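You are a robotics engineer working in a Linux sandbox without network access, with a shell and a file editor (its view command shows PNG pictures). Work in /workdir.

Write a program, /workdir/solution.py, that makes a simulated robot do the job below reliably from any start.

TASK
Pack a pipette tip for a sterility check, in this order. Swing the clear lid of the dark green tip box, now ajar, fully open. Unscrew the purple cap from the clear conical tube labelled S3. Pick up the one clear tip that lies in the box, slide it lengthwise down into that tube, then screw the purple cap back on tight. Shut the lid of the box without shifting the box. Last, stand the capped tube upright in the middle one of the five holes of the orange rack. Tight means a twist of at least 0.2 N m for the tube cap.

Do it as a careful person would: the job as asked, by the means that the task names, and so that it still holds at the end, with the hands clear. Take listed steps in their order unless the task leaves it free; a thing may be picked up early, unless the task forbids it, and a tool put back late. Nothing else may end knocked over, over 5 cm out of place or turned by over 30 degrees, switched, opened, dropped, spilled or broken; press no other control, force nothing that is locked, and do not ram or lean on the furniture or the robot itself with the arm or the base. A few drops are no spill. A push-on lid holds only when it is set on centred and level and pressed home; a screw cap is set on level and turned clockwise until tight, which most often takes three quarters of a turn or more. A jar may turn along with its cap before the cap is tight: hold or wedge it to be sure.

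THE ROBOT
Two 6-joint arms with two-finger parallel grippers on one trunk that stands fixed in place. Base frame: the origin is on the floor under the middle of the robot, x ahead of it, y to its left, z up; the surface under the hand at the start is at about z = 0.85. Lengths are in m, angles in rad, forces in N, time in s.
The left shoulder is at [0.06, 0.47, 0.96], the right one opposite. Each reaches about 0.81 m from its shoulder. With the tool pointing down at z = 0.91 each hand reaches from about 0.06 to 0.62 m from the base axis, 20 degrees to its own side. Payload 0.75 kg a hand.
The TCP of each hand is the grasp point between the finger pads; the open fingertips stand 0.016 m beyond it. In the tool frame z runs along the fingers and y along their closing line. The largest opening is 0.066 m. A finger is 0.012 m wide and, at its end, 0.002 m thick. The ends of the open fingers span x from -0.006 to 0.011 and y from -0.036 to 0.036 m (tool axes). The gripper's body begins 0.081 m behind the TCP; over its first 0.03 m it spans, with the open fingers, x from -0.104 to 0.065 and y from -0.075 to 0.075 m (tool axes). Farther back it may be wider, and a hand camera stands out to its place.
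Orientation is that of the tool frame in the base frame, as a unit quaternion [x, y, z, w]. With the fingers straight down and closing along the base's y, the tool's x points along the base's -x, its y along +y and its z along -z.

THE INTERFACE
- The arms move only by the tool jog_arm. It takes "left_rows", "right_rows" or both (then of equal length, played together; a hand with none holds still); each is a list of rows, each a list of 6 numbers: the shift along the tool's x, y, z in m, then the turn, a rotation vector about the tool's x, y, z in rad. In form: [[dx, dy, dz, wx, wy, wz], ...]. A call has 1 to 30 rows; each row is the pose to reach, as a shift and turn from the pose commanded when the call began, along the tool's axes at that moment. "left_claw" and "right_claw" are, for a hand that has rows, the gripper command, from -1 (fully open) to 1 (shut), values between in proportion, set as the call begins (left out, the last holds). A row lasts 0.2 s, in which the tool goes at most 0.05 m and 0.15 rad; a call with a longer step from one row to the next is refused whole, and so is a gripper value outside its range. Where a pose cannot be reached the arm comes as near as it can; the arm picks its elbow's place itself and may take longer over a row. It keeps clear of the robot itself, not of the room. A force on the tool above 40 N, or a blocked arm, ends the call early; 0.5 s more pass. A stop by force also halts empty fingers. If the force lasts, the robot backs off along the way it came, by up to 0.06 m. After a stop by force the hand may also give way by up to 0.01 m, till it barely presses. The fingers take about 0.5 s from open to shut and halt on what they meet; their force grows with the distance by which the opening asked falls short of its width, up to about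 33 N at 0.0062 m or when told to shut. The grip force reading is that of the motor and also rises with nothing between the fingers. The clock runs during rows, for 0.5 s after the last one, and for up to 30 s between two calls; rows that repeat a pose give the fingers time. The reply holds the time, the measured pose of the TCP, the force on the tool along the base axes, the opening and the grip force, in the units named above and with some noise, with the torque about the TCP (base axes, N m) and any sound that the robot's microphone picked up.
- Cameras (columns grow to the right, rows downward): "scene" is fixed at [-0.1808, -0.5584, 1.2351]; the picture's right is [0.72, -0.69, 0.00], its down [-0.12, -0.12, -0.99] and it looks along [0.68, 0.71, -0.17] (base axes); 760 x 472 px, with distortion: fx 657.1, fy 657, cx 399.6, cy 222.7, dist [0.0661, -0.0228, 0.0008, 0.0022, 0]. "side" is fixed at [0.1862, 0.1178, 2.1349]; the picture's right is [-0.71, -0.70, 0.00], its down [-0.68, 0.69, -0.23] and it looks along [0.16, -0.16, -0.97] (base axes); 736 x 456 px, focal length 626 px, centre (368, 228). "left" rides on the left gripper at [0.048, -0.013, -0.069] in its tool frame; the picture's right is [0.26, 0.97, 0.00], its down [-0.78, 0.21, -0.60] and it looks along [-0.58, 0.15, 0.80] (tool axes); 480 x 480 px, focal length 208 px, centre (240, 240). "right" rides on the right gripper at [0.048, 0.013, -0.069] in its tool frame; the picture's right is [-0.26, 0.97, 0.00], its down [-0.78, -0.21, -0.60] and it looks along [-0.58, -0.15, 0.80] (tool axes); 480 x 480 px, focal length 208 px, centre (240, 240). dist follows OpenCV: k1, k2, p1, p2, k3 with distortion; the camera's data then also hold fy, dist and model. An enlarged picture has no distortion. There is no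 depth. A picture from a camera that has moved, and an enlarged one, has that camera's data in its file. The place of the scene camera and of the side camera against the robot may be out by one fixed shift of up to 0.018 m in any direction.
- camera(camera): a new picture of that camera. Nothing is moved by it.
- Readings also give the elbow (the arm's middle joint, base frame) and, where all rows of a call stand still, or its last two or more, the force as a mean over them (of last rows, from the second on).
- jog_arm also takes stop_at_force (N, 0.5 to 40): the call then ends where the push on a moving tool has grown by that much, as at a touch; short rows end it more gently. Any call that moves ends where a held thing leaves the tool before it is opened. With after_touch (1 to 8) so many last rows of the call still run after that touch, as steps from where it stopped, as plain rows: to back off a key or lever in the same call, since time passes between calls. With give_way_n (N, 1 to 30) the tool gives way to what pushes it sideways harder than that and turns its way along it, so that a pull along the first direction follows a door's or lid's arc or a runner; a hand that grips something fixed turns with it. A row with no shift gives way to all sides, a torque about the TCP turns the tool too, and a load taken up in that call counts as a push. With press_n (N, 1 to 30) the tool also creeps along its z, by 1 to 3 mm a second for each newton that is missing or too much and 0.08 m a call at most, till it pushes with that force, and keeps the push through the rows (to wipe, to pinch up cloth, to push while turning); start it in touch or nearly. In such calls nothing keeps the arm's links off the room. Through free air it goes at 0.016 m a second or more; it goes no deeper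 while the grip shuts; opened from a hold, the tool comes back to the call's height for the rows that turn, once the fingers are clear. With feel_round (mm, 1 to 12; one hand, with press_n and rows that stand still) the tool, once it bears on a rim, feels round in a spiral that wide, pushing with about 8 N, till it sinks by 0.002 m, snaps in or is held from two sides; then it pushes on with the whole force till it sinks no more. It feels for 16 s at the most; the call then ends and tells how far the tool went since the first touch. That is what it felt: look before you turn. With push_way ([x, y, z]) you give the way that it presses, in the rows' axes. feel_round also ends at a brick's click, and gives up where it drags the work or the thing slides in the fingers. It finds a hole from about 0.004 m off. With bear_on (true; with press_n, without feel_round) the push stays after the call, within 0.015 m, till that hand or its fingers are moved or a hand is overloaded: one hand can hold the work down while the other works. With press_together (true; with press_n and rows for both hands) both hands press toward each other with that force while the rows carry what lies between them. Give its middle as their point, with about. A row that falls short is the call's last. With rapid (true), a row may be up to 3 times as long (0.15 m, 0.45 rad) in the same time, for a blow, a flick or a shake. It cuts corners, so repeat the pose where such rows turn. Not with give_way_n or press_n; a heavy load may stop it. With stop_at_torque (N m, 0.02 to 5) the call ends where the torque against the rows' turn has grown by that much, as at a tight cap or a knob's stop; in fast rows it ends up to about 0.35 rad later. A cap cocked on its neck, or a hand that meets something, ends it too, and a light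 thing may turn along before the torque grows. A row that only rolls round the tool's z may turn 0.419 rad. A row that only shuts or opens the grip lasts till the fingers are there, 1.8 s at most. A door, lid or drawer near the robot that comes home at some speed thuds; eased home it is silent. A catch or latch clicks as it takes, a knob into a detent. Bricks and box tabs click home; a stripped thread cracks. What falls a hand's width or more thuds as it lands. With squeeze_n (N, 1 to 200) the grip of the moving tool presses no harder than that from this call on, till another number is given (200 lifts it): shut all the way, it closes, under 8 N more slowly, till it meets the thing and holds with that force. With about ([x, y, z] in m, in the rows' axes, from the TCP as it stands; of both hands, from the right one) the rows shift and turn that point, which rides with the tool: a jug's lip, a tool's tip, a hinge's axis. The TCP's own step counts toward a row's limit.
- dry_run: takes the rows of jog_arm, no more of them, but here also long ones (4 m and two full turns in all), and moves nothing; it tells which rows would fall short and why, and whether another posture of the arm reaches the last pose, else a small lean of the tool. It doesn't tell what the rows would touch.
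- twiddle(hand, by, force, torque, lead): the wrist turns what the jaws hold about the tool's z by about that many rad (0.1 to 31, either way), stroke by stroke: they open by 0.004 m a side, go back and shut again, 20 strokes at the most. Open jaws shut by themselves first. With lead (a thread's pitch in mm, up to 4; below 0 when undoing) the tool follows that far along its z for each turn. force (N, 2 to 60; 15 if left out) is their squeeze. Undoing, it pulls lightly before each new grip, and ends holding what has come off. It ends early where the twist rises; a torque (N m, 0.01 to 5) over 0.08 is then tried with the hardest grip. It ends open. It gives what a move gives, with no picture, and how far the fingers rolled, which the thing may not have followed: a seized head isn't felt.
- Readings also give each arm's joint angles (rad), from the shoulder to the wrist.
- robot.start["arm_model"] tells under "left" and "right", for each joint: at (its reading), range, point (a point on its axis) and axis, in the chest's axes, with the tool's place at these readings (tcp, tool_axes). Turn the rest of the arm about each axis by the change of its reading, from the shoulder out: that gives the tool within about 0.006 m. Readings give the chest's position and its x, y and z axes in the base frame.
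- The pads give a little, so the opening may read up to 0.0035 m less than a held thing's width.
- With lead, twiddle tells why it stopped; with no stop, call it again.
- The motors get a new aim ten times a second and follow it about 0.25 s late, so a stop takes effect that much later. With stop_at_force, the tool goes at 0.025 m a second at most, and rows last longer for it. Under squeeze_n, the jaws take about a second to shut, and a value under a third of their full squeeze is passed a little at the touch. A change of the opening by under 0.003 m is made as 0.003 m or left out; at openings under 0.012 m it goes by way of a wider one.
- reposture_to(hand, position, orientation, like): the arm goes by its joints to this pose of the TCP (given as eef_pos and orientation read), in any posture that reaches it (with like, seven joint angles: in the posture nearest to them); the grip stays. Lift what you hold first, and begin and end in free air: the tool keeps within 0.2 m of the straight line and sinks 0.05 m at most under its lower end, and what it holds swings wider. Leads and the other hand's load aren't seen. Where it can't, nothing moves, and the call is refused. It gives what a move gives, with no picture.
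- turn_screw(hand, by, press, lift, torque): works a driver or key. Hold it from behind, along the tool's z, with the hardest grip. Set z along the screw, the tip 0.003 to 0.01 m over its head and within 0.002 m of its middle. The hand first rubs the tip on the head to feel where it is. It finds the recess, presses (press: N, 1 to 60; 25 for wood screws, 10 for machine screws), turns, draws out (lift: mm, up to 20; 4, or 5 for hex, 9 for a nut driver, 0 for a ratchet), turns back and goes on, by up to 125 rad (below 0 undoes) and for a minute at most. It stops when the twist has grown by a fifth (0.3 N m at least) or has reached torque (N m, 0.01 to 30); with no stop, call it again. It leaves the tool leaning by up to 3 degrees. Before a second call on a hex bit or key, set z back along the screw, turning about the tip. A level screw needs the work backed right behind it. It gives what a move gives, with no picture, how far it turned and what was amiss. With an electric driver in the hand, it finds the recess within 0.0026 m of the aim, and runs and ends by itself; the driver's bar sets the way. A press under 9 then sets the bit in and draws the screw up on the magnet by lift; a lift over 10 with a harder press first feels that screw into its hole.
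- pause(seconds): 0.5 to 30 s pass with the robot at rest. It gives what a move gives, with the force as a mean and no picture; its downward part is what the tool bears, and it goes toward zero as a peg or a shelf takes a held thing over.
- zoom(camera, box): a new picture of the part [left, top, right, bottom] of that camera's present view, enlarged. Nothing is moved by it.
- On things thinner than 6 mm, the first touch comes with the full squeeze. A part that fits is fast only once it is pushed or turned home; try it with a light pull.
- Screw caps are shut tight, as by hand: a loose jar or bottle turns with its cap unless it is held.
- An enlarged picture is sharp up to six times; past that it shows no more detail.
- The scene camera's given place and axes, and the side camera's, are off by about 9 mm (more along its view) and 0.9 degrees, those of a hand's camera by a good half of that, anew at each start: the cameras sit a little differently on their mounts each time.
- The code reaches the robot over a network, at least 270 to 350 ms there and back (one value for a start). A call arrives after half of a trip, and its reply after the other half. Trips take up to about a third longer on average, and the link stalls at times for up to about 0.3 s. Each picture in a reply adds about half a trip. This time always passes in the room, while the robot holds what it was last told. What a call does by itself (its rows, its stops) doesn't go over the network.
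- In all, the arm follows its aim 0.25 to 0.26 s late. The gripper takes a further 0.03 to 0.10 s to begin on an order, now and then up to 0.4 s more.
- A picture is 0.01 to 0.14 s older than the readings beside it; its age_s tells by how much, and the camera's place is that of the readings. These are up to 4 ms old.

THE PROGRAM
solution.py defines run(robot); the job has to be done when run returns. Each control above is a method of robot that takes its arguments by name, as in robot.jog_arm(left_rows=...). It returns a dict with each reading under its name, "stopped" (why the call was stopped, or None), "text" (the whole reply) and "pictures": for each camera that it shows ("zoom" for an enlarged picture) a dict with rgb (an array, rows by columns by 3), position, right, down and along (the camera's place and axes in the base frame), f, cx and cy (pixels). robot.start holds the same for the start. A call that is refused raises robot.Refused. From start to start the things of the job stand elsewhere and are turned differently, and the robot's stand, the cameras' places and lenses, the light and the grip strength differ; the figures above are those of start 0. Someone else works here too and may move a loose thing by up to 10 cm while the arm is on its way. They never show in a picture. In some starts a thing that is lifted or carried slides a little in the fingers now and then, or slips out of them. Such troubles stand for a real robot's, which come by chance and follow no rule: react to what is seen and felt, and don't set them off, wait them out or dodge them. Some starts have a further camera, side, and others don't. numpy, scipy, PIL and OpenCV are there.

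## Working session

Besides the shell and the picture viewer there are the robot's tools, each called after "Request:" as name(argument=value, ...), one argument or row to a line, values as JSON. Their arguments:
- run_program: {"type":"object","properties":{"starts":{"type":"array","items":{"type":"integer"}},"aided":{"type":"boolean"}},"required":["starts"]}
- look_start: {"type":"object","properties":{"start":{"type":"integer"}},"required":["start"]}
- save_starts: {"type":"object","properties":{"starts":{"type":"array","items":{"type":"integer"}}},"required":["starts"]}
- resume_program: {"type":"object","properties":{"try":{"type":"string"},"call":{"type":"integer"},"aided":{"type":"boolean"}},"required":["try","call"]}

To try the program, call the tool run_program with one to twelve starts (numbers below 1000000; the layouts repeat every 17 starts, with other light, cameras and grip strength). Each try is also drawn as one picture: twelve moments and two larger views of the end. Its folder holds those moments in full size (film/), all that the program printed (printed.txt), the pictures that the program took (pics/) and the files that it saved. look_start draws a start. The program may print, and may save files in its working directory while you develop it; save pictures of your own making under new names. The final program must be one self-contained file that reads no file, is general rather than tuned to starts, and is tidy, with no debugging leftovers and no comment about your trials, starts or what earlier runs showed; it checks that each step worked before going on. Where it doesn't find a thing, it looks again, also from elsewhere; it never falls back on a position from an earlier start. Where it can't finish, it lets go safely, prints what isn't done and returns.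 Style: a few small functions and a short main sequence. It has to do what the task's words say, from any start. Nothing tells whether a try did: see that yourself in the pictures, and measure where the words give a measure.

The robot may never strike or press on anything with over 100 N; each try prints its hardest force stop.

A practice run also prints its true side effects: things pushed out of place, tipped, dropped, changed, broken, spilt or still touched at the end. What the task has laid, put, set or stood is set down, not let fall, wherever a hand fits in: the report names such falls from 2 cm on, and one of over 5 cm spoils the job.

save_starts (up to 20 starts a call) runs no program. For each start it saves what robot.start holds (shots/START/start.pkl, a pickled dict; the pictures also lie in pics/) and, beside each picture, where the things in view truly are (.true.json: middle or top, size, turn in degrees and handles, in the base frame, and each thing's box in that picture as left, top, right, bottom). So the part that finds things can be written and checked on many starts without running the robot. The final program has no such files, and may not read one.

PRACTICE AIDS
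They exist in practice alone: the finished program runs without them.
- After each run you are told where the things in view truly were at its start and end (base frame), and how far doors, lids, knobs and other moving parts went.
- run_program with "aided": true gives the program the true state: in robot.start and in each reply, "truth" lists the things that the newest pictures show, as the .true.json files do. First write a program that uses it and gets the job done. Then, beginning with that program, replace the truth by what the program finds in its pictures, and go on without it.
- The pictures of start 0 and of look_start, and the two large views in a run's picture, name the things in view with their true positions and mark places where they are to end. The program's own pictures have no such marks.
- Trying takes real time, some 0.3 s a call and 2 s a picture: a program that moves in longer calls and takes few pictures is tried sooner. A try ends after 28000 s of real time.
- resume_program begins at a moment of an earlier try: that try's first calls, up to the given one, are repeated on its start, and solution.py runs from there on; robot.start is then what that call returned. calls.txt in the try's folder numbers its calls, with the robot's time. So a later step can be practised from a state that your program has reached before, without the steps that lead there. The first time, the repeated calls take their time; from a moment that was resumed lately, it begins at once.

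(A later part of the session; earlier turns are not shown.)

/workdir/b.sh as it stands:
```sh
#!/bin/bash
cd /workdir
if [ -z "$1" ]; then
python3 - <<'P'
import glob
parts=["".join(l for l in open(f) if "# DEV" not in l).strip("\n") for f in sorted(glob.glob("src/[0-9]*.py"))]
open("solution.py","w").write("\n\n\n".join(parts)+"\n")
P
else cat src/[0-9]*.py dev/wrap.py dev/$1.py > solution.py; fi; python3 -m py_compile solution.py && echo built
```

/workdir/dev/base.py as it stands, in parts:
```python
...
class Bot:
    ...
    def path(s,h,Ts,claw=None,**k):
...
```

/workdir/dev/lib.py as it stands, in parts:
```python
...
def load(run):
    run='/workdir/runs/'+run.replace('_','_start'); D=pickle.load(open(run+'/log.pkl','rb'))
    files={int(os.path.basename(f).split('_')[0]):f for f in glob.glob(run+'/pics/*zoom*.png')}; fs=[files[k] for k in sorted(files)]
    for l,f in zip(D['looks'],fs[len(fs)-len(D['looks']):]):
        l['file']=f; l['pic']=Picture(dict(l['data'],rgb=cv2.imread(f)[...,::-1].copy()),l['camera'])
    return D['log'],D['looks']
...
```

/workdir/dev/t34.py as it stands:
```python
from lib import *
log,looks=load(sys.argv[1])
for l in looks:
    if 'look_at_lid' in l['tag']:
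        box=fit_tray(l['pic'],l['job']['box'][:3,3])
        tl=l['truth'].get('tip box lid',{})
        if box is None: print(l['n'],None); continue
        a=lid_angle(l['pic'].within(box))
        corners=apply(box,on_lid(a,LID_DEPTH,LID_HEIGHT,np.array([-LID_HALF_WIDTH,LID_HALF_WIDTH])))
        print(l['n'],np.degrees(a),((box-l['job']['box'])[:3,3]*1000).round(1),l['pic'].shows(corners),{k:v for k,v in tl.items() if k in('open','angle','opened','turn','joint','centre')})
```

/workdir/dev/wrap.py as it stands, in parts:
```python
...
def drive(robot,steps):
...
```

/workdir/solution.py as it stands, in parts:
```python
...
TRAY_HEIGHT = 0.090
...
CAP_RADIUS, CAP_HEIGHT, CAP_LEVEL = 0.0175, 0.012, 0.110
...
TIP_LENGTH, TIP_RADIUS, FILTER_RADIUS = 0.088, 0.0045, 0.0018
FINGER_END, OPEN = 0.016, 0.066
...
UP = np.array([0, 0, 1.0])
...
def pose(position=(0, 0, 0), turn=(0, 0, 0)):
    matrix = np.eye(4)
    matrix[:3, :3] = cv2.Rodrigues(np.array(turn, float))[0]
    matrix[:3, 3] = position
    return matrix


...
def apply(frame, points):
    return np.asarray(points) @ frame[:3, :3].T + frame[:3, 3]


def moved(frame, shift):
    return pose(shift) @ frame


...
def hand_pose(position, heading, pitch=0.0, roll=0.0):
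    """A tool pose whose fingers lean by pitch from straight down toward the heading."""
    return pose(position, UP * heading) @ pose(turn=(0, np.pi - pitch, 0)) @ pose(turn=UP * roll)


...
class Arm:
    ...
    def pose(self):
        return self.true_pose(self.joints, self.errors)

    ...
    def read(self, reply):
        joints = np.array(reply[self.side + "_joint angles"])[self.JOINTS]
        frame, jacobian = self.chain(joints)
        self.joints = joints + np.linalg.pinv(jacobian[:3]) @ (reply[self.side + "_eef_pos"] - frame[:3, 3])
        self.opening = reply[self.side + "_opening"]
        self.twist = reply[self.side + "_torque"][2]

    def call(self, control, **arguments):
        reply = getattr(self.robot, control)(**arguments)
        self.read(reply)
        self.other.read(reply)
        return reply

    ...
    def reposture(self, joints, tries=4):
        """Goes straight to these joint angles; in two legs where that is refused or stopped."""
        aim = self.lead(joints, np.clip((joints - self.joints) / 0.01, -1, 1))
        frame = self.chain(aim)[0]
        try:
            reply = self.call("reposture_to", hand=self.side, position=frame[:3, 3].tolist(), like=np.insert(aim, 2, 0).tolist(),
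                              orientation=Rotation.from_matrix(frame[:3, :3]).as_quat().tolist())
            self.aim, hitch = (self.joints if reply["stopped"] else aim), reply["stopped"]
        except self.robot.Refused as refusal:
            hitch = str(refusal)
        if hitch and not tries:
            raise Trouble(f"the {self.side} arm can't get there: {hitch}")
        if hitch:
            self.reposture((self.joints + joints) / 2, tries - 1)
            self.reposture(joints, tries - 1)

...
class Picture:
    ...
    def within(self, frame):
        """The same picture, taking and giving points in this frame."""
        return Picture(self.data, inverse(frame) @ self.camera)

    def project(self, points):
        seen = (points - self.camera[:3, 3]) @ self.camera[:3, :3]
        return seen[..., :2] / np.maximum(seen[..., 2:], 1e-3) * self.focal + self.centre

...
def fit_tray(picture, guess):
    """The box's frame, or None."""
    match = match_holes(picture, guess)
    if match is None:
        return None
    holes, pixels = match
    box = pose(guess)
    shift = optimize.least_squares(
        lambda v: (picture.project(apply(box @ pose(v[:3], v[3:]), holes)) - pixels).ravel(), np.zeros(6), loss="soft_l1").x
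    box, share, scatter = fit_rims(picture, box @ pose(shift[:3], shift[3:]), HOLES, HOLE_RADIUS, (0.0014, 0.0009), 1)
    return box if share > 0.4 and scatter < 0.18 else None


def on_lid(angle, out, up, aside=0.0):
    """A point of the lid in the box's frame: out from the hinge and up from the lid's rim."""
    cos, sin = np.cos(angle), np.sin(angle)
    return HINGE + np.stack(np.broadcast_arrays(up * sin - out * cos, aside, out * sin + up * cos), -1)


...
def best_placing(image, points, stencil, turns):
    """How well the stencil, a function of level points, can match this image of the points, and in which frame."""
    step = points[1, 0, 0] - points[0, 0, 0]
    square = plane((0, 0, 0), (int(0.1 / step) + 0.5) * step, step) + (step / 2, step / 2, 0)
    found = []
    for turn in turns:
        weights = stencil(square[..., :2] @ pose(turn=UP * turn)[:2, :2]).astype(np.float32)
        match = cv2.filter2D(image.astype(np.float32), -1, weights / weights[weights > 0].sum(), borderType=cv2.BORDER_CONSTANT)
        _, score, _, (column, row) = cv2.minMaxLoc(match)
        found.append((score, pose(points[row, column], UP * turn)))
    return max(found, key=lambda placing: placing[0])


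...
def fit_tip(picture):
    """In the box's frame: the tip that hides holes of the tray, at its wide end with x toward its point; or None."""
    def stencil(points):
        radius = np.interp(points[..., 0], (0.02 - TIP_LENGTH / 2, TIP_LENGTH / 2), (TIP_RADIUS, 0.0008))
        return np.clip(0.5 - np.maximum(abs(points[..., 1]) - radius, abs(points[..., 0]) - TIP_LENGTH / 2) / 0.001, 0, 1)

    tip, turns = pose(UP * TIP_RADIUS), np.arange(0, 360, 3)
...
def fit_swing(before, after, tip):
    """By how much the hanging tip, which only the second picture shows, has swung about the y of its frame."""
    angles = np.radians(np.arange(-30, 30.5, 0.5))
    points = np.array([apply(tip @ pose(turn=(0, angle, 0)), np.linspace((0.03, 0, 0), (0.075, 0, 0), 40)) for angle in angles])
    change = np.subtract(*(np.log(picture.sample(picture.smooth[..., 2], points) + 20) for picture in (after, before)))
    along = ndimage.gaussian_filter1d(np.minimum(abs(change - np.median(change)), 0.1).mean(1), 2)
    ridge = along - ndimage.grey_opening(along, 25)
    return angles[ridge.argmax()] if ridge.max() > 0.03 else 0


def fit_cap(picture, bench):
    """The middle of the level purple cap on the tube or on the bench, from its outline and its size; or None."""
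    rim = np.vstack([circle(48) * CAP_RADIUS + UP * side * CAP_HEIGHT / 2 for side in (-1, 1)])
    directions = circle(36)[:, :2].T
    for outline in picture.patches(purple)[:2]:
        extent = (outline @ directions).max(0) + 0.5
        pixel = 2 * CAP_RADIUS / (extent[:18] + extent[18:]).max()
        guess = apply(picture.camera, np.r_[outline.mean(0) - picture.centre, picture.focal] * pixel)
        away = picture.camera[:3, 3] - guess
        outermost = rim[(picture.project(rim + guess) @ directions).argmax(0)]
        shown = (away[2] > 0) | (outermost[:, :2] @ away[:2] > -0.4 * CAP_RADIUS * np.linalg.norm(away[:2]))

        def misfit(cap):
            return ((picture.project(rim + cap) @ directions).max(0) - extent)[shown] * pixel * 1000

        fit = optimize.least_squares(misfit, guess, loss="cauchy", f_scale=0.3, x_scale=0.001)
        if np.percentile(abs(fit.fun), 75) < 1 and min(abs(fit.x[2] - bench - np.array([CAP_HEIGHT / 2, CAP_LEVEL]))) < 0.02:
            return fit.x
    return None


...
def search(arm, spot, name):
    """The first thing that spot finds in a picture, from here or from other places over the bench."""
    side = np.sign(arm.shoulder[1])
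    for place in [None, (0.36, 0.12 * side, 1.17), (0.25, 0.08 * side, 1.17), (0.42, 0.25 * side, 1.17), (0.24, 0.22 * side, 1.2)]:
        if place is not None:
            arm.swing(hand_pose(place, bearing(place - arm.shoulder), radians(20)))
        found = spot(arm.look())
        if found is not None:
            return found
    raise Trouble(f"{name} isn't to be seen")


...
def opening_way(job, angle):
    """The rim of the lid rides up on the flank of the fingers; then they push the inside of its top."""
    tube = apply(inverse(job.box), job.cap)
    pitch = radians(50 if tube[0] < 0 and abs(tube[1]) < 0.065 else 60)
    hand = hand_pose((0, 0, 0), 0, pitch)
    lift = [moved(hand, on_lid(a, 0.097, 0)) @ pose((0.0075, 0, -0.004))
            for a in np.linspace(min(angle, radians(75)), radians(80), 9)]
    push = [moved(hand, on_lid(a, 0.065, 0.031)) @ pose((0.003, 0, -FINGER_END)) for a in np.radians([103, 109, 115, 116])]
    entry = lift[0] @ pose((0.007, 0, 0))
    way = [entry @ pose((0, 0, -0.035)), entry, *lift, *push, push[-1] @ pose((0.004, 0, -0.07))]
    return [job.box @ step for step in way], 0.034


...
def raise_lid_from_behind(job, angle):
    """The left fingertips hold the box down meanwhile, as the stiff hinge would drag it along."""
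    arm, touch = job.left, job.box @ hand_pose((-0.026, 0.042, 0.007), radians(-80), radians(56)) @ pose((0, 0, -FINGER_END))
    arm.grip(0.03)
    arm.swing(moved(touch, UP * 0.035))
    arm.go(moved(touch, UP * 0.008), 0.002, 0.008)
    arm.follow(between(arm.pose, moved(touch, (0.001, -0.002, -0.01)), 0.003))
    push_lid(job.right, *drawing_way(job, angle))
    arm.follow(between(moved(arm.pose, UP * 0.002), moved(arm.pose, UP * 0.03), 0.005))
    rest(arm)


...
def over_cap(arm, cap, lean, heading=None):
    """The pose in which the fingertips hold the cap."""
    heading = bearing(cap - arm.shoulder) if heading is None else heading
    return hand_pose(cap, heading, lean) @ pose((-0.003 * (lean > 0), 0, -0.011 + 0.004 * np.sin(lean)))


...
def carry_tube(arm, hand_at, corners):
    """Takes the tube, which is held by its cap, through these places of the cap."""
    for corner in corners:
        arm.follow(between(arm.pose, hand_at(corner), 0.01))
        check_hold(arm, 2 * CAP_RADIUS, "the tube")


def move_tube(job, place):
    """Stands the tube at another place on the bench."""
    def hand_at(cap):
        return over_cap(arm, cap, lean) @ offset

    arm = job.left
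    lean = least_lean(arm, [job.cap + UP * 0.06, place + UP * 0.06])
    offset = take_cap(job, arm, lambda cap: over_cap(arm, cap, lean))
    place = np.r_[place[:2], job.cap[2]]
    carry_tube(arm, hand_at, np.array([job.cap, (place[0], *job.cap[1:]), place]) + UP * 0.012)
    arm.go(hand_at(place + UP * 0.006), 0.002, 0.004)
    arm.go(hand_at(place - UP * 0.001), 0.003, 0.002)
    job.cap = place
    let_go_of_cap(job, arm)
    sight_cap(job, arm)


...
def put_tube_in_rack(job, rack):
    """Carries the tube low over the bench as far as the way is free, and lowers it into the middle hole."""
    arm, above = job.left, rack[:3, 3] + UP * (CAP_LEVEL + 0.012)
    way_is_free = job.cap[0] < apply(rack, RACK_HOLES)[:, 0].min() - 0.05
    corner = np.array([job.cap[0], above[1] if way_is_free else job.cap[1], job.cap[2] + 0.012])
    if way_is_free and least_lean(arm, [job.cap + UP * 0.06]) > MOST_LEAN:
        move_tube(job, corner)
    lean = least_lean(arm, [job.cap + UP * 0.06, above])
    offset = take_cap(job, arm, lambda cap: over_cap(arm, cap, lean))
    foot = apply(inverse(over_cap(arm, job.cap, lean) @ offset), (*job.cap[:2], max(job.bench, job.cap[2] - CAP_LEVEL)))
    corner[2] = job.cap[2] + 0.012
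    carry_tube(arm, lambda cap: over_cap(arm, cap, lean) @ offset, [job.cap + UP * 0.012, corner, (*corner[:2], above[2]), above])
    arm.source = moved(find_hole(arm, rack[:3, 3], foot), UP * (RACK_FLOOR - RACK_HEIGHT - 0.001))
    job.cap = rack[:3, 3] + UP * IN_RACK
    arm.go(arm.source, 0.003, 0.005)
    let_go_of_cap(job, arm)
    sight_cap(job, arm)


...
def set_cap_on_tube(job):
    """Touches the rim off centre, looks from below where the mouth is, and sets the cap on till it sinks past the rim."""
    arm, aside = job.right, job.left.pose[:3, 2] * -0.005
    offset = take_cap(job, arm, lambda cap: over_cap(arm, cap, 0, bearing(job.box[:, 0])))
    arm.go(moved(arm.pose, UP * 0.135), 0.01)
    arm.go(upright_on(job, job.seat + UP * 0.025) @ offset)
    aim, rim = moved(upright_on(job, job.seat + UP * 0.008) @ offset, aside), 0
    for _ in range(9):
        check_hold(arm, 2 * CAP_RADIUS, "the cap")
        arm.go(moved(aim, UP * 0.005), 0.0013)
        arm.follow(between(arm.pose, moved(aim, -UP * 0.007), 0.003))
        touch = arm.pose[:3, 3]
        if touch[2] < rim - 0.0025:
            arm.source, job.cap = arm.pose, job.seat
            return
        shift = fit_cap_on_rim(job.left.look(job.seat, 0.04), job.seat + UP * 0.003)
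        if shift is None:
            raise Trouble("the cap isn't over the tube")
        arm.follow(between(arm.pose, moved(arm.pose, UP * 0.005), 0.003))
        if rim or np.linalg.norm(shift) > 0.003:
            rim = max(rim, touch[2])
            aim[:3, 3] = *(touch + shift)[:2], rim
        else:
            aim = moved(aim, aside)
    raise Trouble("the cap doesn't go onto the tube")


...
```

```bash
cd /workdir && python3 - <<'E'
import glob
R=[
('''            reply = self.call("reposture_to", hand=self.side, position=frame[:3, 3].tolist(), like=np.insert(aim, 2, 0).tolist(),
                              orientation=Rotation.from_matrix(frame[:3, :3]).as_quat().tolist())
''','''            reply = self.call("reposture_to", hand=self.side, position=frame[:3, 3].tolist(),
                              orientation=Rotation.from_matrix(frame[:3, :3]).as_quat().tolist(),
                              like=np.insert(aim, 2, 0).tolist())
'''),
('''    shift = optimize.least_squares(
        lambda v: (picture.project(apply(box @ pose(v[:3], v[3:]), holes)) - pixels).ravel(), np.zeros(6), loss="soft_l1").x
''','''    shift = optimize.least_squares(lambda v: (picture.project(apply(box @ pose(v[:3], v[3:]), holes)) - pixels).ravel(),
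                                   np.zeros(6), loss="soft_l1").x
'''),
('''        match = cv2.filter2D(image.astype(np.float32), -1, weights / weights[weights > 0].sum(), borderType=cv2.BORDER_CONSTANT)
''','''        weights /= weights[weights > 0].sum()
        match = cv2.filter2D(image.astype(np.float32), -1, weights, borderType=cv2.BORDER_CONSTANT)
'''),
('''        return np.clip(0.5 - np.maximum(abs(points[..., 1]) - radius, abs(points[..., 0]) - TIP_LENGTH / 2) / 0.001, 0, 1)
''','''        outside = np.maximum(abs(points[..., 1]) - radius, abs(points[..., 0]) - TIP_LENGTH / 2)
        return np.clip(0.5 - outside / 0.001, 0, 1)
'''),
('''    angles = np.radians(np.arange(-30, 30.5, 0.5))
    points = np.array([apply(tip @ pose(turn=(0, angle, 0)), np.linspace((0.03, 0, 0), (0.075, 0, 0), 40)) for angle in angles])
''','''    angles, shaft = np.radians(np.arange(-30, 30.5, 0.5)), np.linspace((0.03, 0, 0), (0.075, 0, 0), 40)
    points = np.array([apply(tip @ pose(turn=(0, angle, 0)), shaft) for angle in angles])
'''),
('''        if np.percentile(abs(fit.fun), 75) < 1 and min(abs(fit.x[2] - bench - np.array([CAP_HEIGHT / 2, CAP_LEVEL]))) < 0.02:
''','''        off_level = min(abs(fit.x[2] - bench - height) for height in (CAP_HEIGHT / 2, CAP_LEVEL))
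        if np.percentile(abs(fit.fun), 75) < 1 and off_level < 0.02:
'''),
('''    side = np.sign(arm.shoulder[1])
    for place in [None, (0.36, 0.12 * side, 1.17), (0.25, 0.08 * side, 1.17), (0.42, 0.25 * side, 1.17), (0.24, 0.22 * side, 1.2)]:
''','''    lookouts = np.array([(0.36, 0.12, 1.17), (0.25, 0.08, 1.17), (0.42, 0.25, 1.17), (0.24, 0.22, 1.2)])
    for place in [None, *lookouts * (1, np.sign(arm.shoulder[1]), 1)]:
'''),
('''    push = [moved(hand, on_lid(a, 0.065, 0.031)) @ pose((0.003, 0, -FINGER_END)) for a in np.radians([103, 109, 115, 116])]
''','''    push = [moved(hand, on_lid(a, 0.065, 0.031)) @ pose((0.003, 0, -FINGER_END))
            for a in np.radians([103, 109, 115, 116])]
'''),
('''    arm, touch = job.left, job.box @ hand_pose((-0.026, 0.042, 0.007), radians(-80), radians(56)) @ pose((0, 0, -FINGER_END))
''','''    arm = job.left
    touch = job.box @ hand_pose((-0.026, 0.042, 0.007), radians(-80), radians(56)) @ pose((0, 0, -FINGER_END))
'''),
('''    carry_tube(arm, lambda cap: over_cap(arm, cap, lean) @ offset, [job.cap + UP * 0.012, corner, (*corner[:2], above[2]), above])
''','''    way = [job.cap + UP * 0.012, corner, (*corner[:2], above[2]), above]
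    carry_tube(arm, lambda cap: over_cap(arm, cap, lean) @ offset, way)
'''),
('''    """Touches the rim off centre, looks from below where the mouth is, and sets the cap on till it sinks past the rim."""
''','''    """Touches the rim off centre, looks from below for the mouth, and sets the cap on till it sinks past the rim."""
'''),
]
for a,b in R:
    hit=0
    for f in glob.glob('src/*.py'):
        s=open(f).read()
        if a in s: hit+=1; open(f,'w').write(s.replace(a,b))
    assert hit==1,a
E
./b.sh; awk 'length>120 {print NR": "$0}' solution.py; cd dev && python3 t34.py 026_454 | head -3; python3 - <<'E'
import sys; sys.path.insert(0,'/workdir/dev')
from lib import *
log,looks=load('026_454')
for l in looks:
    if 'sight_cap' in l['tag']: print(l['n'],fit_cap(l['pic'],l['job']['box'][2,3]-TRAY_HEIGHT))
    if 'find_tip' in l['tag'] and 'look_at_lid' not in l['tag']:
        b=fit_tray(l['pic'],l['job']['box'][:3,3]); print('tip',(b@fit_tip(l['pic'].within(b)))[:3,3])
E
```

```text
built
61 29.000000000000004 [-0.1  0.1  0.4] [ True  True] {'centre': [0.437, -0.15, 0.972]}
65 69.5 [-45.7  -6.8   0.3] [ True  True] {'centre': [0.437, -0.15, 0.972]}
78 13.0 [42.3 -2.6 -0.1] [ True  True] {'centre': [0.468, -0.153, 0.961]}
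112 [ 0.3374 -0.0158  0.9602]
121 [ 0.3374 -0.0153  0.9594]
137 [ 0.3341 -0.0413  0.9595]
144 [ 0.334  -0.0422  0.9612]
154 [ 0.3329 -0.0408  0.963 ]
189 [ 0.3314 -0.0404  0.9661]
204 [ 0.338  -0.1807  0.8558]
tip [ 0.4533 -0.1462  0.9448]
tip [ 0.4544 -0.1454  0.9446]
278 None
279 [ 0.337  -0.1811  0.8571]
280 [ 0.3369 -0.1812  0.8571]
288 [ 0.3382 -0.1804  0.8557]
411 [ 0.3301 -0.0354  0.9594]
424 [ 0.3299 -0.0353  0.9593]
445 [0.4671 0.1099 0.9635]
```

```bash
cd /workdir && cat > dev/x11.py <<'E'
rng=None; done=set()
def kick(lo=0.03,hi=0.09):
    a=rng.uniform(0,2*np.pi); return np.array([np.cos(a),np.sin(a),0])*rng.uniform(lo,hi)
def once(key):
    if key in done: return False
    done.add(key); return True
def before(f,act):
    def g(job):
        if once(f.__name__): act(job)
        return f(job)
    g.__name__=f.__name__; return g
def kick_box(job): d=kick(0.005,0.06); job.box=moved(job.box,d)@pose(turn=UP*rng.uniform(-.2,.2)); print('[box %s]'%(d*1000).round(),end=' ')
_ptr=put_tube_in_rack
def put_tube_in_rack(job,rack):
    if once('rack'): d=kick(0.008,0.07); rack=moved(rack,d); print('[rack %s]'%(d*1000).round(),end=' ')
    return _ptr(job,rack)
def run(robot):
    global rng
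    rng=np.random.default_rng(int(abs(robot.start['left_eef_pos'][0]*1e4+robot.start['right_eef_pos'][1]*1e6)))
    drive(robot,[survey,before(open_lid,kick_box),hold_tube,unscrew_cap,pack_tip,screw_cap_on,release_tube,before(shut_lid,kick_box),stand_tube_in_rack])
E
./b.sh x11
```

```text
built
```

Request:
run_program(
  starts=[454,474,475,476,477,478,479,480],
  aided=true,
)

```text
start 454: the program ran to its end; ended at 755 s after 406 calls; force stops 0; side effects: none; picture: runs/027_start454/film.png
truly, at the start (base frame, m): tip box lid middle [0.437, -0.15, 0.972], turned to 29.8 degrees (shut 0.0, open 115.0); sample tube middle [0.335, -0.016, 0.906], turned 95.0 degrees; fresh pipette tip middle [0.399, -0.194, 0.943], turned 8.0 degrees; tube rack hole 3 top [0.463, 0.11, 0.854], turned -90.0 degrees; tube cap middle [0.335, -0.016, 0.96], turned 95.0 degrees; tip box middle [0.42, -0.15, 0.895], turned -90.0 degrees; tube rack middle [0.463, 0.11, 0.877], turned -90.0 degrees; sample pot cap middle [0.569, -0.096, 0.901], turned -90.0 degrees; sample pot middle [0.569, -0.096, 0.877], turned -90.0 degrees; glass vial middle [0.62, 0.086, 0.943], turned -99.0 degrees; glass vial middle [0.62, 0.07, 0.943], turned -62.0 degrees; glass vial middle [0.62, 0.102, 0.943], turned -86.0 degrees; glass vial middle [0.62, 0.054, 0.943], turned -75.0 degrees; glass vial middle [0.62, 0.118, 0.943], turned -73.0 degrees; pipette plunger middle [0.59, -0.45, 1.096], slid to -0.0 (shut 0.0, open 0.014); glass vial middle [0.62, 0.037, 0.943], turned -88.0 degrees
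truly, at the end (base frame, m): tip box lid middle [0.42, -0.15, 0.95], turned to -0.0 degrees (shut 0.0, open 115.0); sample tube middle [0.464, 0.11, 0.91], turned 109.0 degrees; fresh pipette tip middle [0.466, 0.108, 0.904], turned 48.0 degrees; tube rack hole 3 top [0.463, 0.11, 0.854], turned -90.0 degrees; pipette plunger middle [0.59, -0.45, 1.096], slid to -0.0 (shut 0.0, open 0.014); hand pipette middle [0.59, -0.45, 0.985], turned -90.0 degrees; tip box middle [0.42, -0.15, 0.895], turned -91.0 degrees; tube cap middle [0.464, 0.11, 0.964], turned -139.0 degrees; pipette stand middle [0.59, -0.45, 0.959], turned -90.0 degrees
truly, parts that move: tip box lid turns from 0 (shut) to 115 (open) degrees: 29.8 at the start, -0 to 115 on the way, -0 at the end; pipette plunger slides from 0 (shut) to 14 (open) mm: -0 at the start, -0 to -0 on the way, -0 at the end
box again [0.1 0.2 0. ]
=68 [box [-3. -6.  0.]] =88 =126 =182 swing -2.5 =223 poke [ 0.2  0.4 -0.7] shift [ 1.8 -4.2] poke [-0.2  0.2 -0.7] shift [1.  0.2] poke [-0.1 -0.2 -4.3] tight 11 [-0.01  0.02  0.22  0.42]
=278 =286 [box [13. 18.  0.]] =332 rack [0.85 0.09] [175.5 122.6   2.7]
[rack [-56. -26.   0.]] stand_tube_in_rack: the tube's foot isn't over the rack
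rack [0.84 0.08] [173.4 118.6   4.4]
depth 0 [-1.   0.6 -8.3]
rack [0.77 0.09] [-1.7  0.   0.7]
=402

start 474: the program ran to its end; ended at 799 s after 460 calls; force stops 0; side effects: none; picture: runs/027_start474/film.png
truly, at the start (base frame, m): tip box lid middle [0.437, -0.2, 0.972], turned to 29.8 degrees (shut 0.0, open 115.0); sample tube middle [0.279, -0.025, 0.906], turned -41.0 degrees; fresh pipette tip middle [0.399, -0.244, 0.943], turned 8.0 degrees; tip box middle [0.42, -0.2, 0.895], turned -90.0 degrees; tube cap middle [0.279, -0.025, 0.96], turned -41.0 degrees; pipette plunger middle [0.59, -0.5, 1.096], slid to -0.0 (shut 0.0, open 0.014); dispensing stand middle [0.41, 0.675, 0.98], turned -90.0 degrees; hand pipette middle [0.59, -0.5, 0.985], turned -90.0 degrees; sample pot cap middle [0.569, -0.146, 0.901], turned -90.0 degrees; sample pot middle [0.569, -0.146, 0.877], turned -90.0 degrees; pipette stand middle [0.59, -0.5, 0.959], turned -90.0 degrees
truly, at the end (base frame, m): tip box lid middle [0.419, -0.2, 0.95], turned to -0.0 degrees (shut 0.0, open 115.0); sample tube middle [0.464, 0.06, 0.91], turned -41.0 degrees; fresh pipette tip middle [0.461, 0.057, 0.904], turned 48.0 degrees; tube rack hole 3 top [0.463, 0.059, 0.854], turned -90.0 degrees; pipette plunger middle [0.59, -0.5, 1.096], slid to -0.0 (shut 0.0, open 0.014); hand pipette middle [0.59, -0.5, 0.985], turned -90.0 degrees; tip box middle [0.419, -0.2, 0.895], turned -91.0 degrees; dispensing stand middle [0.41, 0.675, 0.98], turned -90.0 degrees; tube cap middle [0.464, 0.06, 0.964], turned 76.0 degrees; pipette stand middle [0.59, -0.5, 0.959], turned -90.0 degrees
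truly, parts that move: tip box lid turns from 0 (shut) to 115 (open) degrees: 29.8 at the start, -0 to 115 on the way, -0 at the end; pipette plunger slides from 0 (shut) to 14 (open) mm: -0 at the start, -0 to -0 on the way, -0 at the end
box again [ 0.1 -0.1  0. ]
=86 [box [-45.  38.   0.]] =109 =127 =187 swing 0.0 =228 poke [ 1.4  0.5 -1.4] shift [ 1.8 -3.4] poke [ 0.2 -0.2 -4.7] tight 11 [ 0.02 -0.05  0.27  0.46]
=279 =287 [box [-42.  27.   0.]] =337 rack [0.92 0.09] [182.5  88.9   2. ]
[rack [32. 40.  0.]] depth 1 [ 1.9 -1.3 -0.1]
depth 3 [ 2.4 -0.9 -0.3]
depth 4 [ 3.  -2.  -0.5]
depth 6 [ 2.4 -2.3 -0.5]
depth 8 [ 1.5 -0.9 -0.6]
depth 9 [ 3.2 -1.9 -0.9]
depth 10 [ 2.1 -1.5 -1.1]
depth 11 [ 2.1 -1.8 -1.1]
stand_tube_in_rack: the tube doesn't go into the hole
rack [0.92 0.1 ] [182.1  85.4   4.5]
depth 1 [-0.6  0.8 -9.5]
rack [0.76 0.1 ] [-1.3  0.2  0.8]
=456

start 475: the program ran to its end; ended at 838 s after 452 calls; force stops 0; side effects: none; picture: runs/027_start475/film.png
truly, at the start (base frame, m): tip box lid middle [0.437, -0.15, 0.972], turned to 29.8 degrees (shut 0.0, open 115.0); sample tube middle [0.356, -0.022, 0.906], turned 73.0 degrees; fresh pipette tip middle [0.399, -0.194, 0.943], turned 8.0 degrees; tube rack hole 3 top [0.463, 0.11, 0.854], turned -90.0 degrees; tube cap middle [0.356, -0.022, 0.96], turned 73.0 degrees; tip box middle [0.42, -0.15, 0.895], turned -90.0 degrees; tube rack middle [0.463, 0.11, 0.877], turned -90.0 degrees; glass vial middle [0.62, 0.07, 0.943], turned -62.0 degrees; glass vial middle [0.62, 0.086, 0.943], turned -99.0 degrees; glass vial middle [0.62, 0.054, 0.943], turned -75.0 degrees; glass vial middle [0.62, 0.102, 0.943], turned -86.0 degrees; glass vial middle [0.62, 0.037,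 0.943], turned -88.0 degrees; glass vial middle [0.62, 0.118, 0.943], turned -73.0 degrees; glass vial middle [0.62, 0.021, 0.943], turned -101.0 degrees; glass vial middle [0.62, 0.135, 0.943], turned -110.0 degrees; glass vial middle [0.62, 0.005, 0.943], turned -64.0 degrees
truly, at the end (base frame, m): tip box lid middle [0.419, -0.15, 0.95], turned to -0.0 degrees (shut 0.0, open 115.0); sample tube middle [0.462, 0.11, 0.91], turned 82.0 degrees; fresh pipette tip middle [0.462, 0.113, 0.904], turned 36.0 degrees; tube rack hole 3 top [0.461, 0.111, 0.854], turned -90.0 degrees; pipette plunger middle [0.59, -0.45, 1.096], slid to -0.0 (shut 0.0, open 0.014); hand pipette middle [0.59, -0.45, 0.985], turned -90.0 degrees; tip box middle [0.42, -0.15, 0.895], turned -91.0 degrees; tube cap middle [0.462, 0.11, 0.964], turned -167.0 degrees; pipette stand middle [0.59, -0.45, 0.959], turned -90.0 degrees
truly, parts that move: tip box lid turns from 0 (shut) to 115 (open) degrees: 29.8 at the start, -0 to 115 on the way, -0 at the end; pipette plunger slides from 0 (shut) to 14 (open) mm: -0 at the start, -0 to -0 on the way, -0 at the end
box again [-0.2 -0.   0.1]
=67 [box [4. 4. 0.]] =87 =122 =179 swing -1.0 =221 poke [ 0.6  0.3 -1.2] shift [ 2.6 -3.4] poke [-0.2  0.1 -4.5] tight 11 [0.06 0.03 0.27 0.34]
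=270 =278 [box [ 25. -19.   0.]] =324 rack [0.82 0.11] [172.2 132.    1.2]
[rack [-14.  10.   0.]] depth 0 [ 2.4 -3.1 -0.9]
depth 2 [ 3.3 -2.2 -1.1]
depth 4 [ 1.1 -0.8 -1. ]
depth 5 [ 1.1 -1.7 -1.1]
depth 6 [ 1.3 -0.7 -1.2]
depth 7 [ 1.3 -2.1 -1.2]
depth 8 [ 0.6 -0.4 -1.3]
depth 9 [-0.4 -1.3 -1.2]
depth 10 [ 2.  -0.9 -1.2]
depth 11 [ 0.2 -1.6 -1.1]
stand_tube_in_rack: the tube doesn't go into the hole
rack [0.82 0.1 ] [168.5 127.    2.7]
depth 1 [ 0.6 -1.7 -6.6]
rack [0.72 0.1 ] [-1.6  0.3  1.3]
=448

start 476: the program ran to its end; ended at 751 s after 430 calls; force stops 0; side effects: sample/cap is still touched; picture: runs/027_start476/film.png
truly, at the start (base frame, m): tip box lid middle [0.437, -0.15, 0.972], turned to 29.8 degrees (shut 0.0, open 115.0); sample tube middle [0.369, -0.018, 0.906], turned -96.0 degrees; fresh pipette tip middle [0.399, -0.194, 0.943], turned 8.0 degrees; tube rack hole 3 top [0.463, 0.11, 0.854], turned -90.0 degrees; tube cap middle [0.369, -0.018, 0.96], turned -96.0 degrees; tip box middle [0.42, -0.15, 0.895], turned -90.0 degrees; pipette plunger middle [0.59, -0.45, 1.096], slid to -0.0 (shut 0.0, open 0.014); dispensing stand middle [0.41, 0.725, 0.98], turned -90.0 degrees; sample pot cap middle [0.569, -0.096, 0.901], turned -90.0 degrees; hand pipette middle [0.59, -0.45, 0.985], turned -90.0 degrees; sample pot middle [0.569, -0.096, 0.877], turned -90.0 degrees
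truly, at the end (base frame, m): tip box lid middle [0.421, -0.15, 0.95], turned to -0.0 degrees (shut 0.0, open 115.0); sample tube middle [0.495, 0.094, 0.963], turned -84.0 degrees; fresh pipette tip middle [0.495, 0.093, 0.956], turned 52.0 degrees; tube rack hole 3 top [0.461, 0.11, 0.854], turned -90.0 degrees; tube cap middle [0.503, 0.088, 1.016], turned 36.0 degrees; glass vial middle [0.62, 0.102, 0.943], turned -86.0 degrees; glass vial middle [0.62, 0.118, 0.943], turned -73.0 degrees; glass vial middle [0.62, 0.054, 0.943], turned -75.0 degrees; glass vial middle [0.62, 0.135, 0.943], turned -110.0 degrees; glass vial middle [0.62, 0.037, 0.943], turned -88.0 degrees; tube rack middle [0.461, 0.11, 0.877], turned -90.0 degrees; glass vial middle [0.62, 0.021, 0.943], turned -101.0 degrees; glass vial middle [0.641, 0.086, 0.943], turned -96.0 degrees; glass vial middle [0.641, 0.102, 0.943], turned -83.0 degrees; glass vial middle [0.641, 0.07, 0.943], turned -109.0 degrees; glass vial middle [0.641, 0.054, 0.943], turned -72.0 degrees
truly, parts that move: tip box lid turns from 0 (shut) to 115 (open) degrees: 29.8 at the start, -0 to 115 on the way, -0 at the end; pipette plunger slides from 0 (shut) to 14 (open) mm: -0 at the start, -0 to -0 on the way, -0 at the end
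box again [ 0.1 -0.2 -0.1]
=72 [box [-14.  15.   0.]] =95 =130 =189 swing -0.5 =231 poke [ 0.3 -0.  -0.1] shift [ 1.4 -4.2] poke [ 1.5  0.3 -4.4] tight 11 [0.04 0.04 0.25 0.52]
=280 =288 [box [-19.   4.   0.]] =336 rack [0.77 0.11] [177.4 128.2   2.6]
[rack [23. -9.  0.]] depth 1 [ 1.7 -0.4 -0.3]
depth 2 [ 2.9 -2.4 -0.1]
depth 3 [ 4.8 -2.4 -0.4]
depth 5 [ 3.4 -0.8 -0.1]
depth 6 [ 2.3 -1.8 -0.2]
depth 7 [ 3.4 -1.8 -0.5]
depth 8 [ 1.1 -3.7 -0.2]
depth 9 [ 4.1 -0.9 -0.5]
depth 10 [ 1.8 -1.8 -0.7]
depth 11 [ 1.2 -0.7 -1.1]
stand_tube_in_rack: the tube doesn't go into the hole
stand_tube_in_rack: the left arm can't reach that far
stand_tube_in_rack: the left arm can't reach that far
stand_tube_in_rack: the left arm can't reach that far
stand_tube_in_rack: the left arm can't reach that far
GAVE UP stand_tube_in_rack

start 477: the program ran to its end; ended at 690 s after 382 calls; force stops 0; side effects: none; picture: runs/027_start477/film.png
truly, at the start (base frame, m): tip box lid middle [0.487, -0.15, 0.972], turned to 29.8 degrees (shut 0.0, open 115.0); sample tube middle [0.325, -0.061, 0.906], turned 28.0 degrees; fresh pipette tip middle [0.449, -0.194, 0.943], turned 8.0 degrees; tube rack hole 3 top [0.513, 0.11, 0.854], turned -90.0 degrees; tube cap middle [0.325, -0.061, 0.96], turned 28.0 degrees; tip box middle [0.47, -0.15, 0.895], turned -90.0 degrees; dispensing stand middle [0.46, 0.725, 0.98], turned -90.0 degrees; pipette plunger middle [0.64, -0.45, 1.096], slid to -0.0 (shut 0.0, open 0.014)
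truly, at the end (base frame, m): tip box lid middle [0.469, -0.15, 0.95], turned to -0.0 degrees (shut 0.0, open 115.0); sample tube middle [0.513, 0.109, 0.91], turned 23.0 degrees; fresh pipette tip middle [0.511, 0.107, 0.904], turned 13.0 degrees; tube rack hole 3 top [0.513, 0.11, 0.854], turned -90.0 degrees; pipette plunger middle [0.64, -0.45, 1.096], slid to -0.0 (shut 0.0, open 0.014); hand pipette middle [0.64, -0.45, 0.985], turned -90.0 degrees; tube cap middle [0.513, 0.109, 0.964], turned 122.0 degrees; tip box middle [0.47, -0.15, 0.895], turned -91.0 degrees
truly, parts that move: tip box lid turns from 0 (shut) to 115 (open) degrees: 29.8 at the start, -0 to 115 on the way, -0 at the end; pipette plunger slides from 0 (shut) to 14 (open) mm: -0 at the start, -0 to -0 on the way, -0 at the end; tip drawer slides from 0 (shut) to 380 (open) mm: 0 at the start, 0 to 0 on the way, 0 at the end
box again [-0.4  0.1  0.3]
=67 [box [ 0. -5.  0.]] =87 =105 =165 swing -3.0000000000000004 =207 poke [ 0.5  0.4 -1.6] shift [ 1.8 -5. ] poke [ 0.6  0.2 -5.3] tight 12 [-0.02  0.26  0.32  0.46]
=254 =262 [box [12. -3.  0.]] =308 rack [0.74 0.1 ] [192.  177.5   3.7]
[rack [-53.  -6.   0.]] depth 1 [ 0.4  0.2 -8.2]
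rack [0.7 0.1] [51.4  7.2  5. ]
depth 1 [-0.5  1.3 -7. ]
rack [0.66 0.1 ] [-0.6  1.3  0.1]
=378

start 478: the program ran to its end; ended at 865 s after 457 calls; force stops 0; side effects: none; picture: runs/027_start478/film.png
truly, at the start (base frame, m): tip box lid middle [0.437, -0.15, 0.972], turned to 29.8 degrees (shut 0.0, open 115.0); sample tube middle [0.46, -0.037, 0.906], turned 147.0 degrees; fresh pipette tip middle [0.399, -0.194, 0.943], turned 8.0 degrees; tube rack hole 3 top [0.463, 0.11, 0.854], turned -90.0 degrees; tube cap middle [0.46, -0.037, 0.96], turned 147.0 degrees; tip box middle [0.42, -0.15, 0.895], turned -90.0 degrees; tube rack middle [0.463, 0.11, 0.877], turned -90.0 degrees; sample pot cap middle [0.569, -0.096, 0.901], turned -90.0 degrees; glass vial middle [0.62, 0.07, 0.943], turned -62.0 degrees; glass vial middle [0.62, 0.086, 0.943], turned -99.0 degrees; pipette plunger middle [0.59, -0.45, 1.096], slid to -0.0 (shut 0.0, open 0.014); sample pot middle [0.569, -0.096, 0.877], turned -90.0 degrees; glass vial middle [0.62, 0.053, 0.943], turned -75.0 degrees; glass vial middle [0.62, 0.102, 0.943], turned -86.0 degrees; glass vial middle [0.62, 0.037, 0.943], turned -88.0 degrees; glass vial middle [0.62, 0.118, 0.943], turned -73.0 degrees
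truly, at the end (base frame, m): tip box lid middle [0.42, -0.15, 0.95], turned to -0.0 degrees (shut 0.0, open 115.0); sample tube middle [0.463, 0.11, 0.91], turned 123.0 degrees; fresh pipette tip middle [0.462, 0.111, 0.904], turned 4.0 degrees; tube rack hole 3 top [0.464, 0.109, 0.854], turned -90.0 degrees; pipette plunger middle [0.59, -0.45, 1.096], slid to -0.0 (shut 0.0, open 0.014); hand pipette middle [0.59, -0.45, 0.985], turned -90.0 degrees; tip box middle [0.421, -0.15, 0.895], turned -90.0 degrees; tube cap middle [0.463, 0.11, 0.964], turned -133.0 degrees; pipette stand middle [0.59, -0.45, 0.959], turned -90.0 degrees
truly, parts that move: tip box lid turns from 0 (shut) to 115 (open) degrees: 29.8 at the start, -0 to 115 on the way, -0 at the end; pipette plunger slides from 0 (shut) to 14 (open) mm: -0 at the start, -0 to -0 on the way, -0 at the end; tip drawer slides from 0 (shut) to 380 (open) mm: 0 at the start, 0 to 0 on the way, 0 at the end
box again [-0.1  0.1  0.2]
=64 [box [ 46. -37.   0.]] =88 =121 =178 swing -3.0000000000000004 =220 poke [ 0.6  0.6 -1.7] shift [ 1. -3.] poke [ 1.  -0.  -4.6] tight 12 [0.04 0.22 0.3  0.42]
=270 =278 [box [-4.  5.  0.]] =321 rack [0.73 0.1 ] [181.6 146.8   2.7]
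[rack [21. -6.  0.]] depth 1 [ 2.3 -1.6 -0.1]
depth 3 [ 0.7 -1.5  0.1]
depth 4 [ 0.5 -2.  -0.1]
depth 5 [ 1.7 -1.3  0. ]
depth 6 [ 2.8 -1.8 -0.1]
depth 8 [ 0.8 -1.5 -0.1]
depth 9 [ 1.4 -1.5 -0.2]
depth 10 [ 2.  -3.3 -0. ]
depth 11 [ 1.3 -0.6  0.2]
stand_tube_in_rack: the tube doesn't go into the hole
rack [0.72 0.09] [182.4 127.7   3.8]
depth 2 [ 0.7 -1.2 -9.1]
rack [0.68 0.11] [ 0.3 -1.2  0.2]
=453

start 479: the program ran to its end; ended at 1052 s after 582 calls; force stops 0; side effects: none; picture: runs/027_start479/film.png
truly, at the start (base frame, m): tip box lid middle [0.437, -0.2, 0.972], turned to 29.8 degrees (shut 0.0, open 115.0); sample tube middle [0.306, -0.045, 0.906], turned 123.0 degrees; fresh pipette tip middle [0.399, -0.244, 0.943], turned 8.0 degrees; tube rack hole 3 top [0.463, 0.06, 0.854], turned -90.0 degrees; tube cap middle [0.306, -0.045, 0.96], turned 123.0 degrees; tip box middle [0.42, -0.2, 0.895], turned -90.0 degrees; dispensing stand middle [0.41, 0.675, 0.98], turned -90.0 degrees; sample pot cap middle [0.569, -0.146, 0.901], turned -90.0 degrees; sample pot middle [0.569, -0.146, 0.877], turned -90.0 degrees; glass vial middle [0.62, -0.061, 0.943], turned -77.0 degrees; tube rack middle [0.463, 0.06, 0.877], turned -90.0 degrees; glass vial middle [0.62, -0.045, 0.943], turned -64.0 degrees; hand pipette middle [0.59, -0.5, 0.985], turned -90.0 degrees; glass vial middle [0.62, -0.029, 0.943], turned -101.0 degrees; glass vial middle [0.62, -0.013, 0.943], turned -88.0 degrees; carboy cap middle [0.705, 0.667, 1.034], turned -90.0 degrees
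truly, at the end (base frame, m): tip box lid middle [0.42, -0.199, 0.95], turned to -0.0 degrees (shut 0.0, open 115.0); sample tube middle [0.463, 0.06, 0.91], turned 137.0 degrees; fresh pipette tip middle [0.461, 0.063, 0.904], turned 42.0 degrees; tube rack hole 3 top [0.463, 0.06, 0.854], turned -90.0 degrees; pipette plunger middle [0.59, -0.5, 1.096], slid to -0.0 (shut 0.0, open 0.014); hand pipette middle [0.59, -0.5, 0.985], turned -90.0 degrees; tip box middle [0.421, -0.199, 0.895], turned -90.0 degrees; dispensing stand middle [0.41, 0.675, 0.98], turned -90.0 degrees; pipette stand middle [0.59, -0.5, 0.959], turned -90.0 degrees; tube cap middle [0.463, 0.06, 0.964], turned -116.0 degrees
truly, parts that move: tip box lid turns from 0 (shut) to 115 (open) degrees: 29.8 at the start, -0 to 115 on the way, -0 at the end; pipette plunger slides from 0 (shut) to 14 (open) mm: -0 at the start, -0 to -0 on the way, -0 at the end; tip drawer slides from 0 (shut) to 380 (open) mm: 0 at the start, 0 to 0 on the way, 0 at the end
box again [ 0.1 -0.3 -0.2]
=70 [box [15. -5.  0.]] =93 =126 =184 swing 0.5 =225 poke [ 0.1  1.1 -1.3] shift [ 3.  -4.2] poke [-0.2 -0.5 -4.5] tight 11 [0.09 0.08 0.26 0.46]
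=276 =284 [box [6. 7. 0.]] shut_lid: the lid doesn't shut
shut_lid: the lid doesn't shut
=482 rack [0.82 0.09] [169.4 105.9   0.9]
[rack [ 27. -46.   0.]] depth 2 [ 1.5 -1.5 -0.5]
depth 3 [ 1.3 -3.7 -0.5]
depth 5 [ 2.2 -3.1 -0.6]
stand_tube_in_rack: the tube's foot isn't over the rack
rack [0.89 0.09] [171.3 104.2   3.1]
depth 1 [ 0.1 -0.2 -7.1]
rack [0.72 0.09] [-0.6  0.   0.6]
=578

start 480: the program ran to its end; ended at 832 s after 458 calls; force stops 0; side effects: none; picture: runs/027_start480/film.png
truly, at the start (base frame, m): tip box lid middle [0.437, -0.2, 0.972], turned to 29.8 degrees (shut 0.0, open 115.0); sample tube middle [0.322, -0.029, 0.906], turned -161.0 degrees; fresh pipette tip middle [0.399, -0.244, 0.943], turned 8.0 degrees; tube cap middle [0.322, -0.029, 0.96], turned -161.0 degrees; tip box middle [0.42, -0.2, 0.895], turned -90.0 degrees; dispensing stand middle [0.41, 0.675, 0.98], turned -90.0 degrees; sample pot cap middle [0.569, -0.146, 0.901], turned -90.0 degrees; sample pot middle [0.569, -0.146, 0.877], turned -90.0 degrees; pipette plunger middle [0.59, -0.5, 1.096], slid to -0.0 (shut 0.0, open 0.014); hand pipette middle [0.59, -0.5, 0.985], turned -90.0 degrees; glass vial middle [0.62, -0.061, 0.943], turned -77.0 degrees; carboy cap middle [0.704, 0.667, 1.034], turned -90.0 degrees; tube rack middle [0.463, 0.06, 0.877], turned -90.0 degrees
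truly, at the end (base frame, m): tip box lid middle [0.42, -0.2, 0.95], turned to -0.0 degrees (shut 0.0, open 115.0); sample tube middle [0.461, 0.063, 0.91], turned -171.0 degrees; fresh pipette tip middle [0.461, 0.065, 0.904], turned 31.0 degrees; tube rack hole 3 top [0.46, 0.062, 0.854], turned -90.0 degrees; pipette plunger middle [0.59, -0.5, 1.096], slid to -0.0 (shut 0.0, open 0.014); hand pipette middle [0.59, -0.5, 0.985], turned -90.0 degrees; tip box middle [0.421, -0.2, 0.895], turned -91.0 degrees; tube cap middle [0.461, 0.063, 0.965], turned -28.0 degrees; pipette stand middle [0.59, -0.5, 0.959], turned -90.0 degrees; dispensing stand middle [0.41, 0.675, 0.98], turned -90.0 degrees
truly, parts that move: tip box lid turns from 0 (shut) to 115 (open) degrees: 29.8 at the start, -0 to 115 on the way, -0 at the end; pipette plunger slides from 0 (shut) to 14 (open) mm: -0 at the start, -0 to -0 on the way, -0 at the end
box again [0.  0.3 0.4]
=72 [box [-40. -43.   0.]] =95 =132 =187 swing -1.5000000000000002 =228 poke [ 0.  -0.1 -0.3] shift [ 2.2 -3.8] poke [ 0.6  0.  -4.6] tight 11 [0.04 0.01 0.26 0.32]
=276 =284 [box [34.  3.  0.]] =330 rack [0.69 0.13] [172.1  94.1   4.1]
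[rack [-22.  11.   0.]] depth 0 [ 2.7 -1.6  1. ]
depth 1 [ 2.2 -1.5  0.9]
depth 2 [ 1.8 -1.1  0.7]
depth 3 [ 1.5 -0.6  0.6]
depth 4 [ 1.7 -1.6  0.8]
depth 5 [ 1.4 -3.8  0.7]
depth 7 [ 1.5 -1.2  0.9]
depth 8 [ 1.1 -2.8  0.8]
depth 9 [ 1.7 -2.1  1. ]
depth 10 [ 1.1 -0.9  0.9]
depth 11 [ 1.6 -0.8  0.7]
stand_tube_in_rack: the tube doesn't go into the hole
rack [0.73 0.1 ] [167.7  90.1   5.3]
depth 0 [ 0.7 -1.  -8.3]
rack [0.67 0.11] [-1.1 -0.7  0.1]
=454
```

```bash
cd /workdir/dev && python3 t34.py 027_479 2>&1 | tail -16; cat tr.py; cat lk.py; cd ..; grep -c "^depth\|depth " runs/02[35]_*/printed.txt
```

```text
90 114.00000000000001 [1.4 0.5 0.2] [ True  True] {'centre': [0.514, -0.199, 0.963]}
191 114.00000000000001 [ 0.   0.  -0.1] [ True  True] {'centre': [0.514, -0.199, 0.963]}
287 113.5 [-6.2 -7.7 -0.1] [ True  True] {'centre': [0.514, -0.199, 0.963]}
313 64.0 [-0.  -0.1 -0. ] [ True  True] {'centre': [0.47, -0.2, 0.983]}
326 6.000000000000001 [-0.5  0.9  0.3] [False  True] {'centre': [0.42, -0.199, 0.95]}
339 6.000000000000001 [-0.   0.  -0.2] [False  True] {'centre': [0.42, -0.199, 0.95]}
352 6.000000000000001 [0.2 0.1 0.3] [False  True] {'centre': [0.42, -0.199, 0.95]}
370 6.000000000000001 [-0.3 -0.5 -0.3] [False  True] {'centre': [0.42, -0.199, 0.95]}
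383 6.000000000000001 [0.2 0.1 0. ] [False  True] {'centre': [0.42, -0.199, 0.95]}
396 5.5 [-0.1  0.1  0. ] [False  True] {'centre': [0.42, -0.199, 0.95]}
409 6.000000000000001 [ 0.1 -0.  -0. ] [False  True] {'centre': [0.42, -0.199, 0.95]}
422 6.000000000000001 [-0.1 -0.1 -0. ] [False  True] {'centre': [0.42, -0.199, 0.95]}
440 6.000000000000001 [-0.3  0.2  0.2] [False  True] {'centre': [0.42, -0.199, 0.95]}
453 6.000000000000001 [ 0.1  0.  -0.2] [False  True] {'centre': [0.42, -0.199, 0.95]}
466 5.5 [ 0.1 -0.3  0. ] [False  True] {'centre': [0.42, -0.199, 0.95]}
479 1.5000000000000002 [-0.3  0.3  0.2] [False  True] {'centre': [0.42, -0.199, 0.95]}
exec(open('/workdir/dev/lib.py').read())
run,lo,hi=sys.argv[1],int(sys.argv[2]),int(sys.argv[3]); L,looks=load(run); names=sys.argv[4].split(',') if len(sys.argv)>4 else []
N=dict(lid='tip box lid',box='tip box',tube='sample tube',cap='tube cap',tip='fresh pipette tip',rack='tube rack')
for n,name,k,r in L:
    if not lo<=n<=hi: continue
    if name=='follow': print('     miss',r['miss'].round(1)); continue
    if 'clock' not in r: print(n,name); continue
    side='left' if 'left_rows' in k or k.get('hand')=='left' else 'right'
    out='%d %s %s t=%.0f rows=%d'%(n,name[:6],side[0],r['clock'],len(k.get(side+'_rows',[])))+' p=%s op=%.4f F=%s Tz=%.2f q6=%.2f'%(np.round(r[side+'_eef_pos'],4),r[side+'_opening'],np.round(r[side+'_ft_force']).astype(int),r[side+'_torque'][2],r[side+'_joint angles'][6])
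    for a in names:
        t=r['truth'].get(N[a])
        if t: out+=' %s%s'%(a,t['now'] if a=='lid' else '%s y%s t%s'%(t['centre'],t.get('yaw'),t.get('tilt')))
    print(out)
    if name=='twiddle' or r['stopped'] or 'press_n' in k or 'sound' in r['text']: print('      ',{a:b for a,b in k.items() if 'rows' not in a},[x for x in r['text'].split('\n') if not x.startswith(('left_','right_','chest','clock'))], [a for a in r if not a.startswith(('left_','right_','chest','clock'))])
exec(open('/workdir/dev/lib.py').read())
ims=[]
for spec in sys.argv[2:]:
    run,lo,hi=spec.split(':'); L,looks=load(run); ims+=[bgr(l) for l in looks if int(lo)<=l['n']<=int(hi)]
c=int(sys.argv[1])
while len(ims)%c: ims.append(ims[0]*0)
im=np.vstack([np.hstack(ims[i:i+c]) for i in range(0,len(ims),c)]); s=min(1,1600/im.shape[1]); cv2.imwrite('v/a.png',cv2.resize(im,None,fx=s,fy=s,interpolation=cv2.INTER_AREA))
runs/023_start201/printed.txt:7
runs/023_start405/printed.txt:10
runs/023_start406/printed.txt:1
runs/023_start410/printed.txt:1
runs/023_start415/printed.txt:1
runs/023_start416/printed.txt:1
runs/023_start417/printed.txt:1
runs/023_start418/printed.txt:1
runs/023_start419/printed.txt:1
runs/023_start420/printed.txt:1
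runs/023_start421/printed.txt:1
runs/023_start422/printed.txt:1
runs/025_start440/printed.txt:1
runs/025_start441/printed.txt:1
runs/025_start442/printed.txt:1
runs/025_start443/printed.txt:1
runs/025_start444/printed.txt:1
runs/025_start445/printed.txt:1
runs/025_start446/printed.txt:1
runs/025_start447/printed.txt:1
runs/025_start448/printed.txt:1
runs/025_start449/printed.txt:1
runs/025_start456/printed.txt:1
runs/025_start473/printed.txt:1
```

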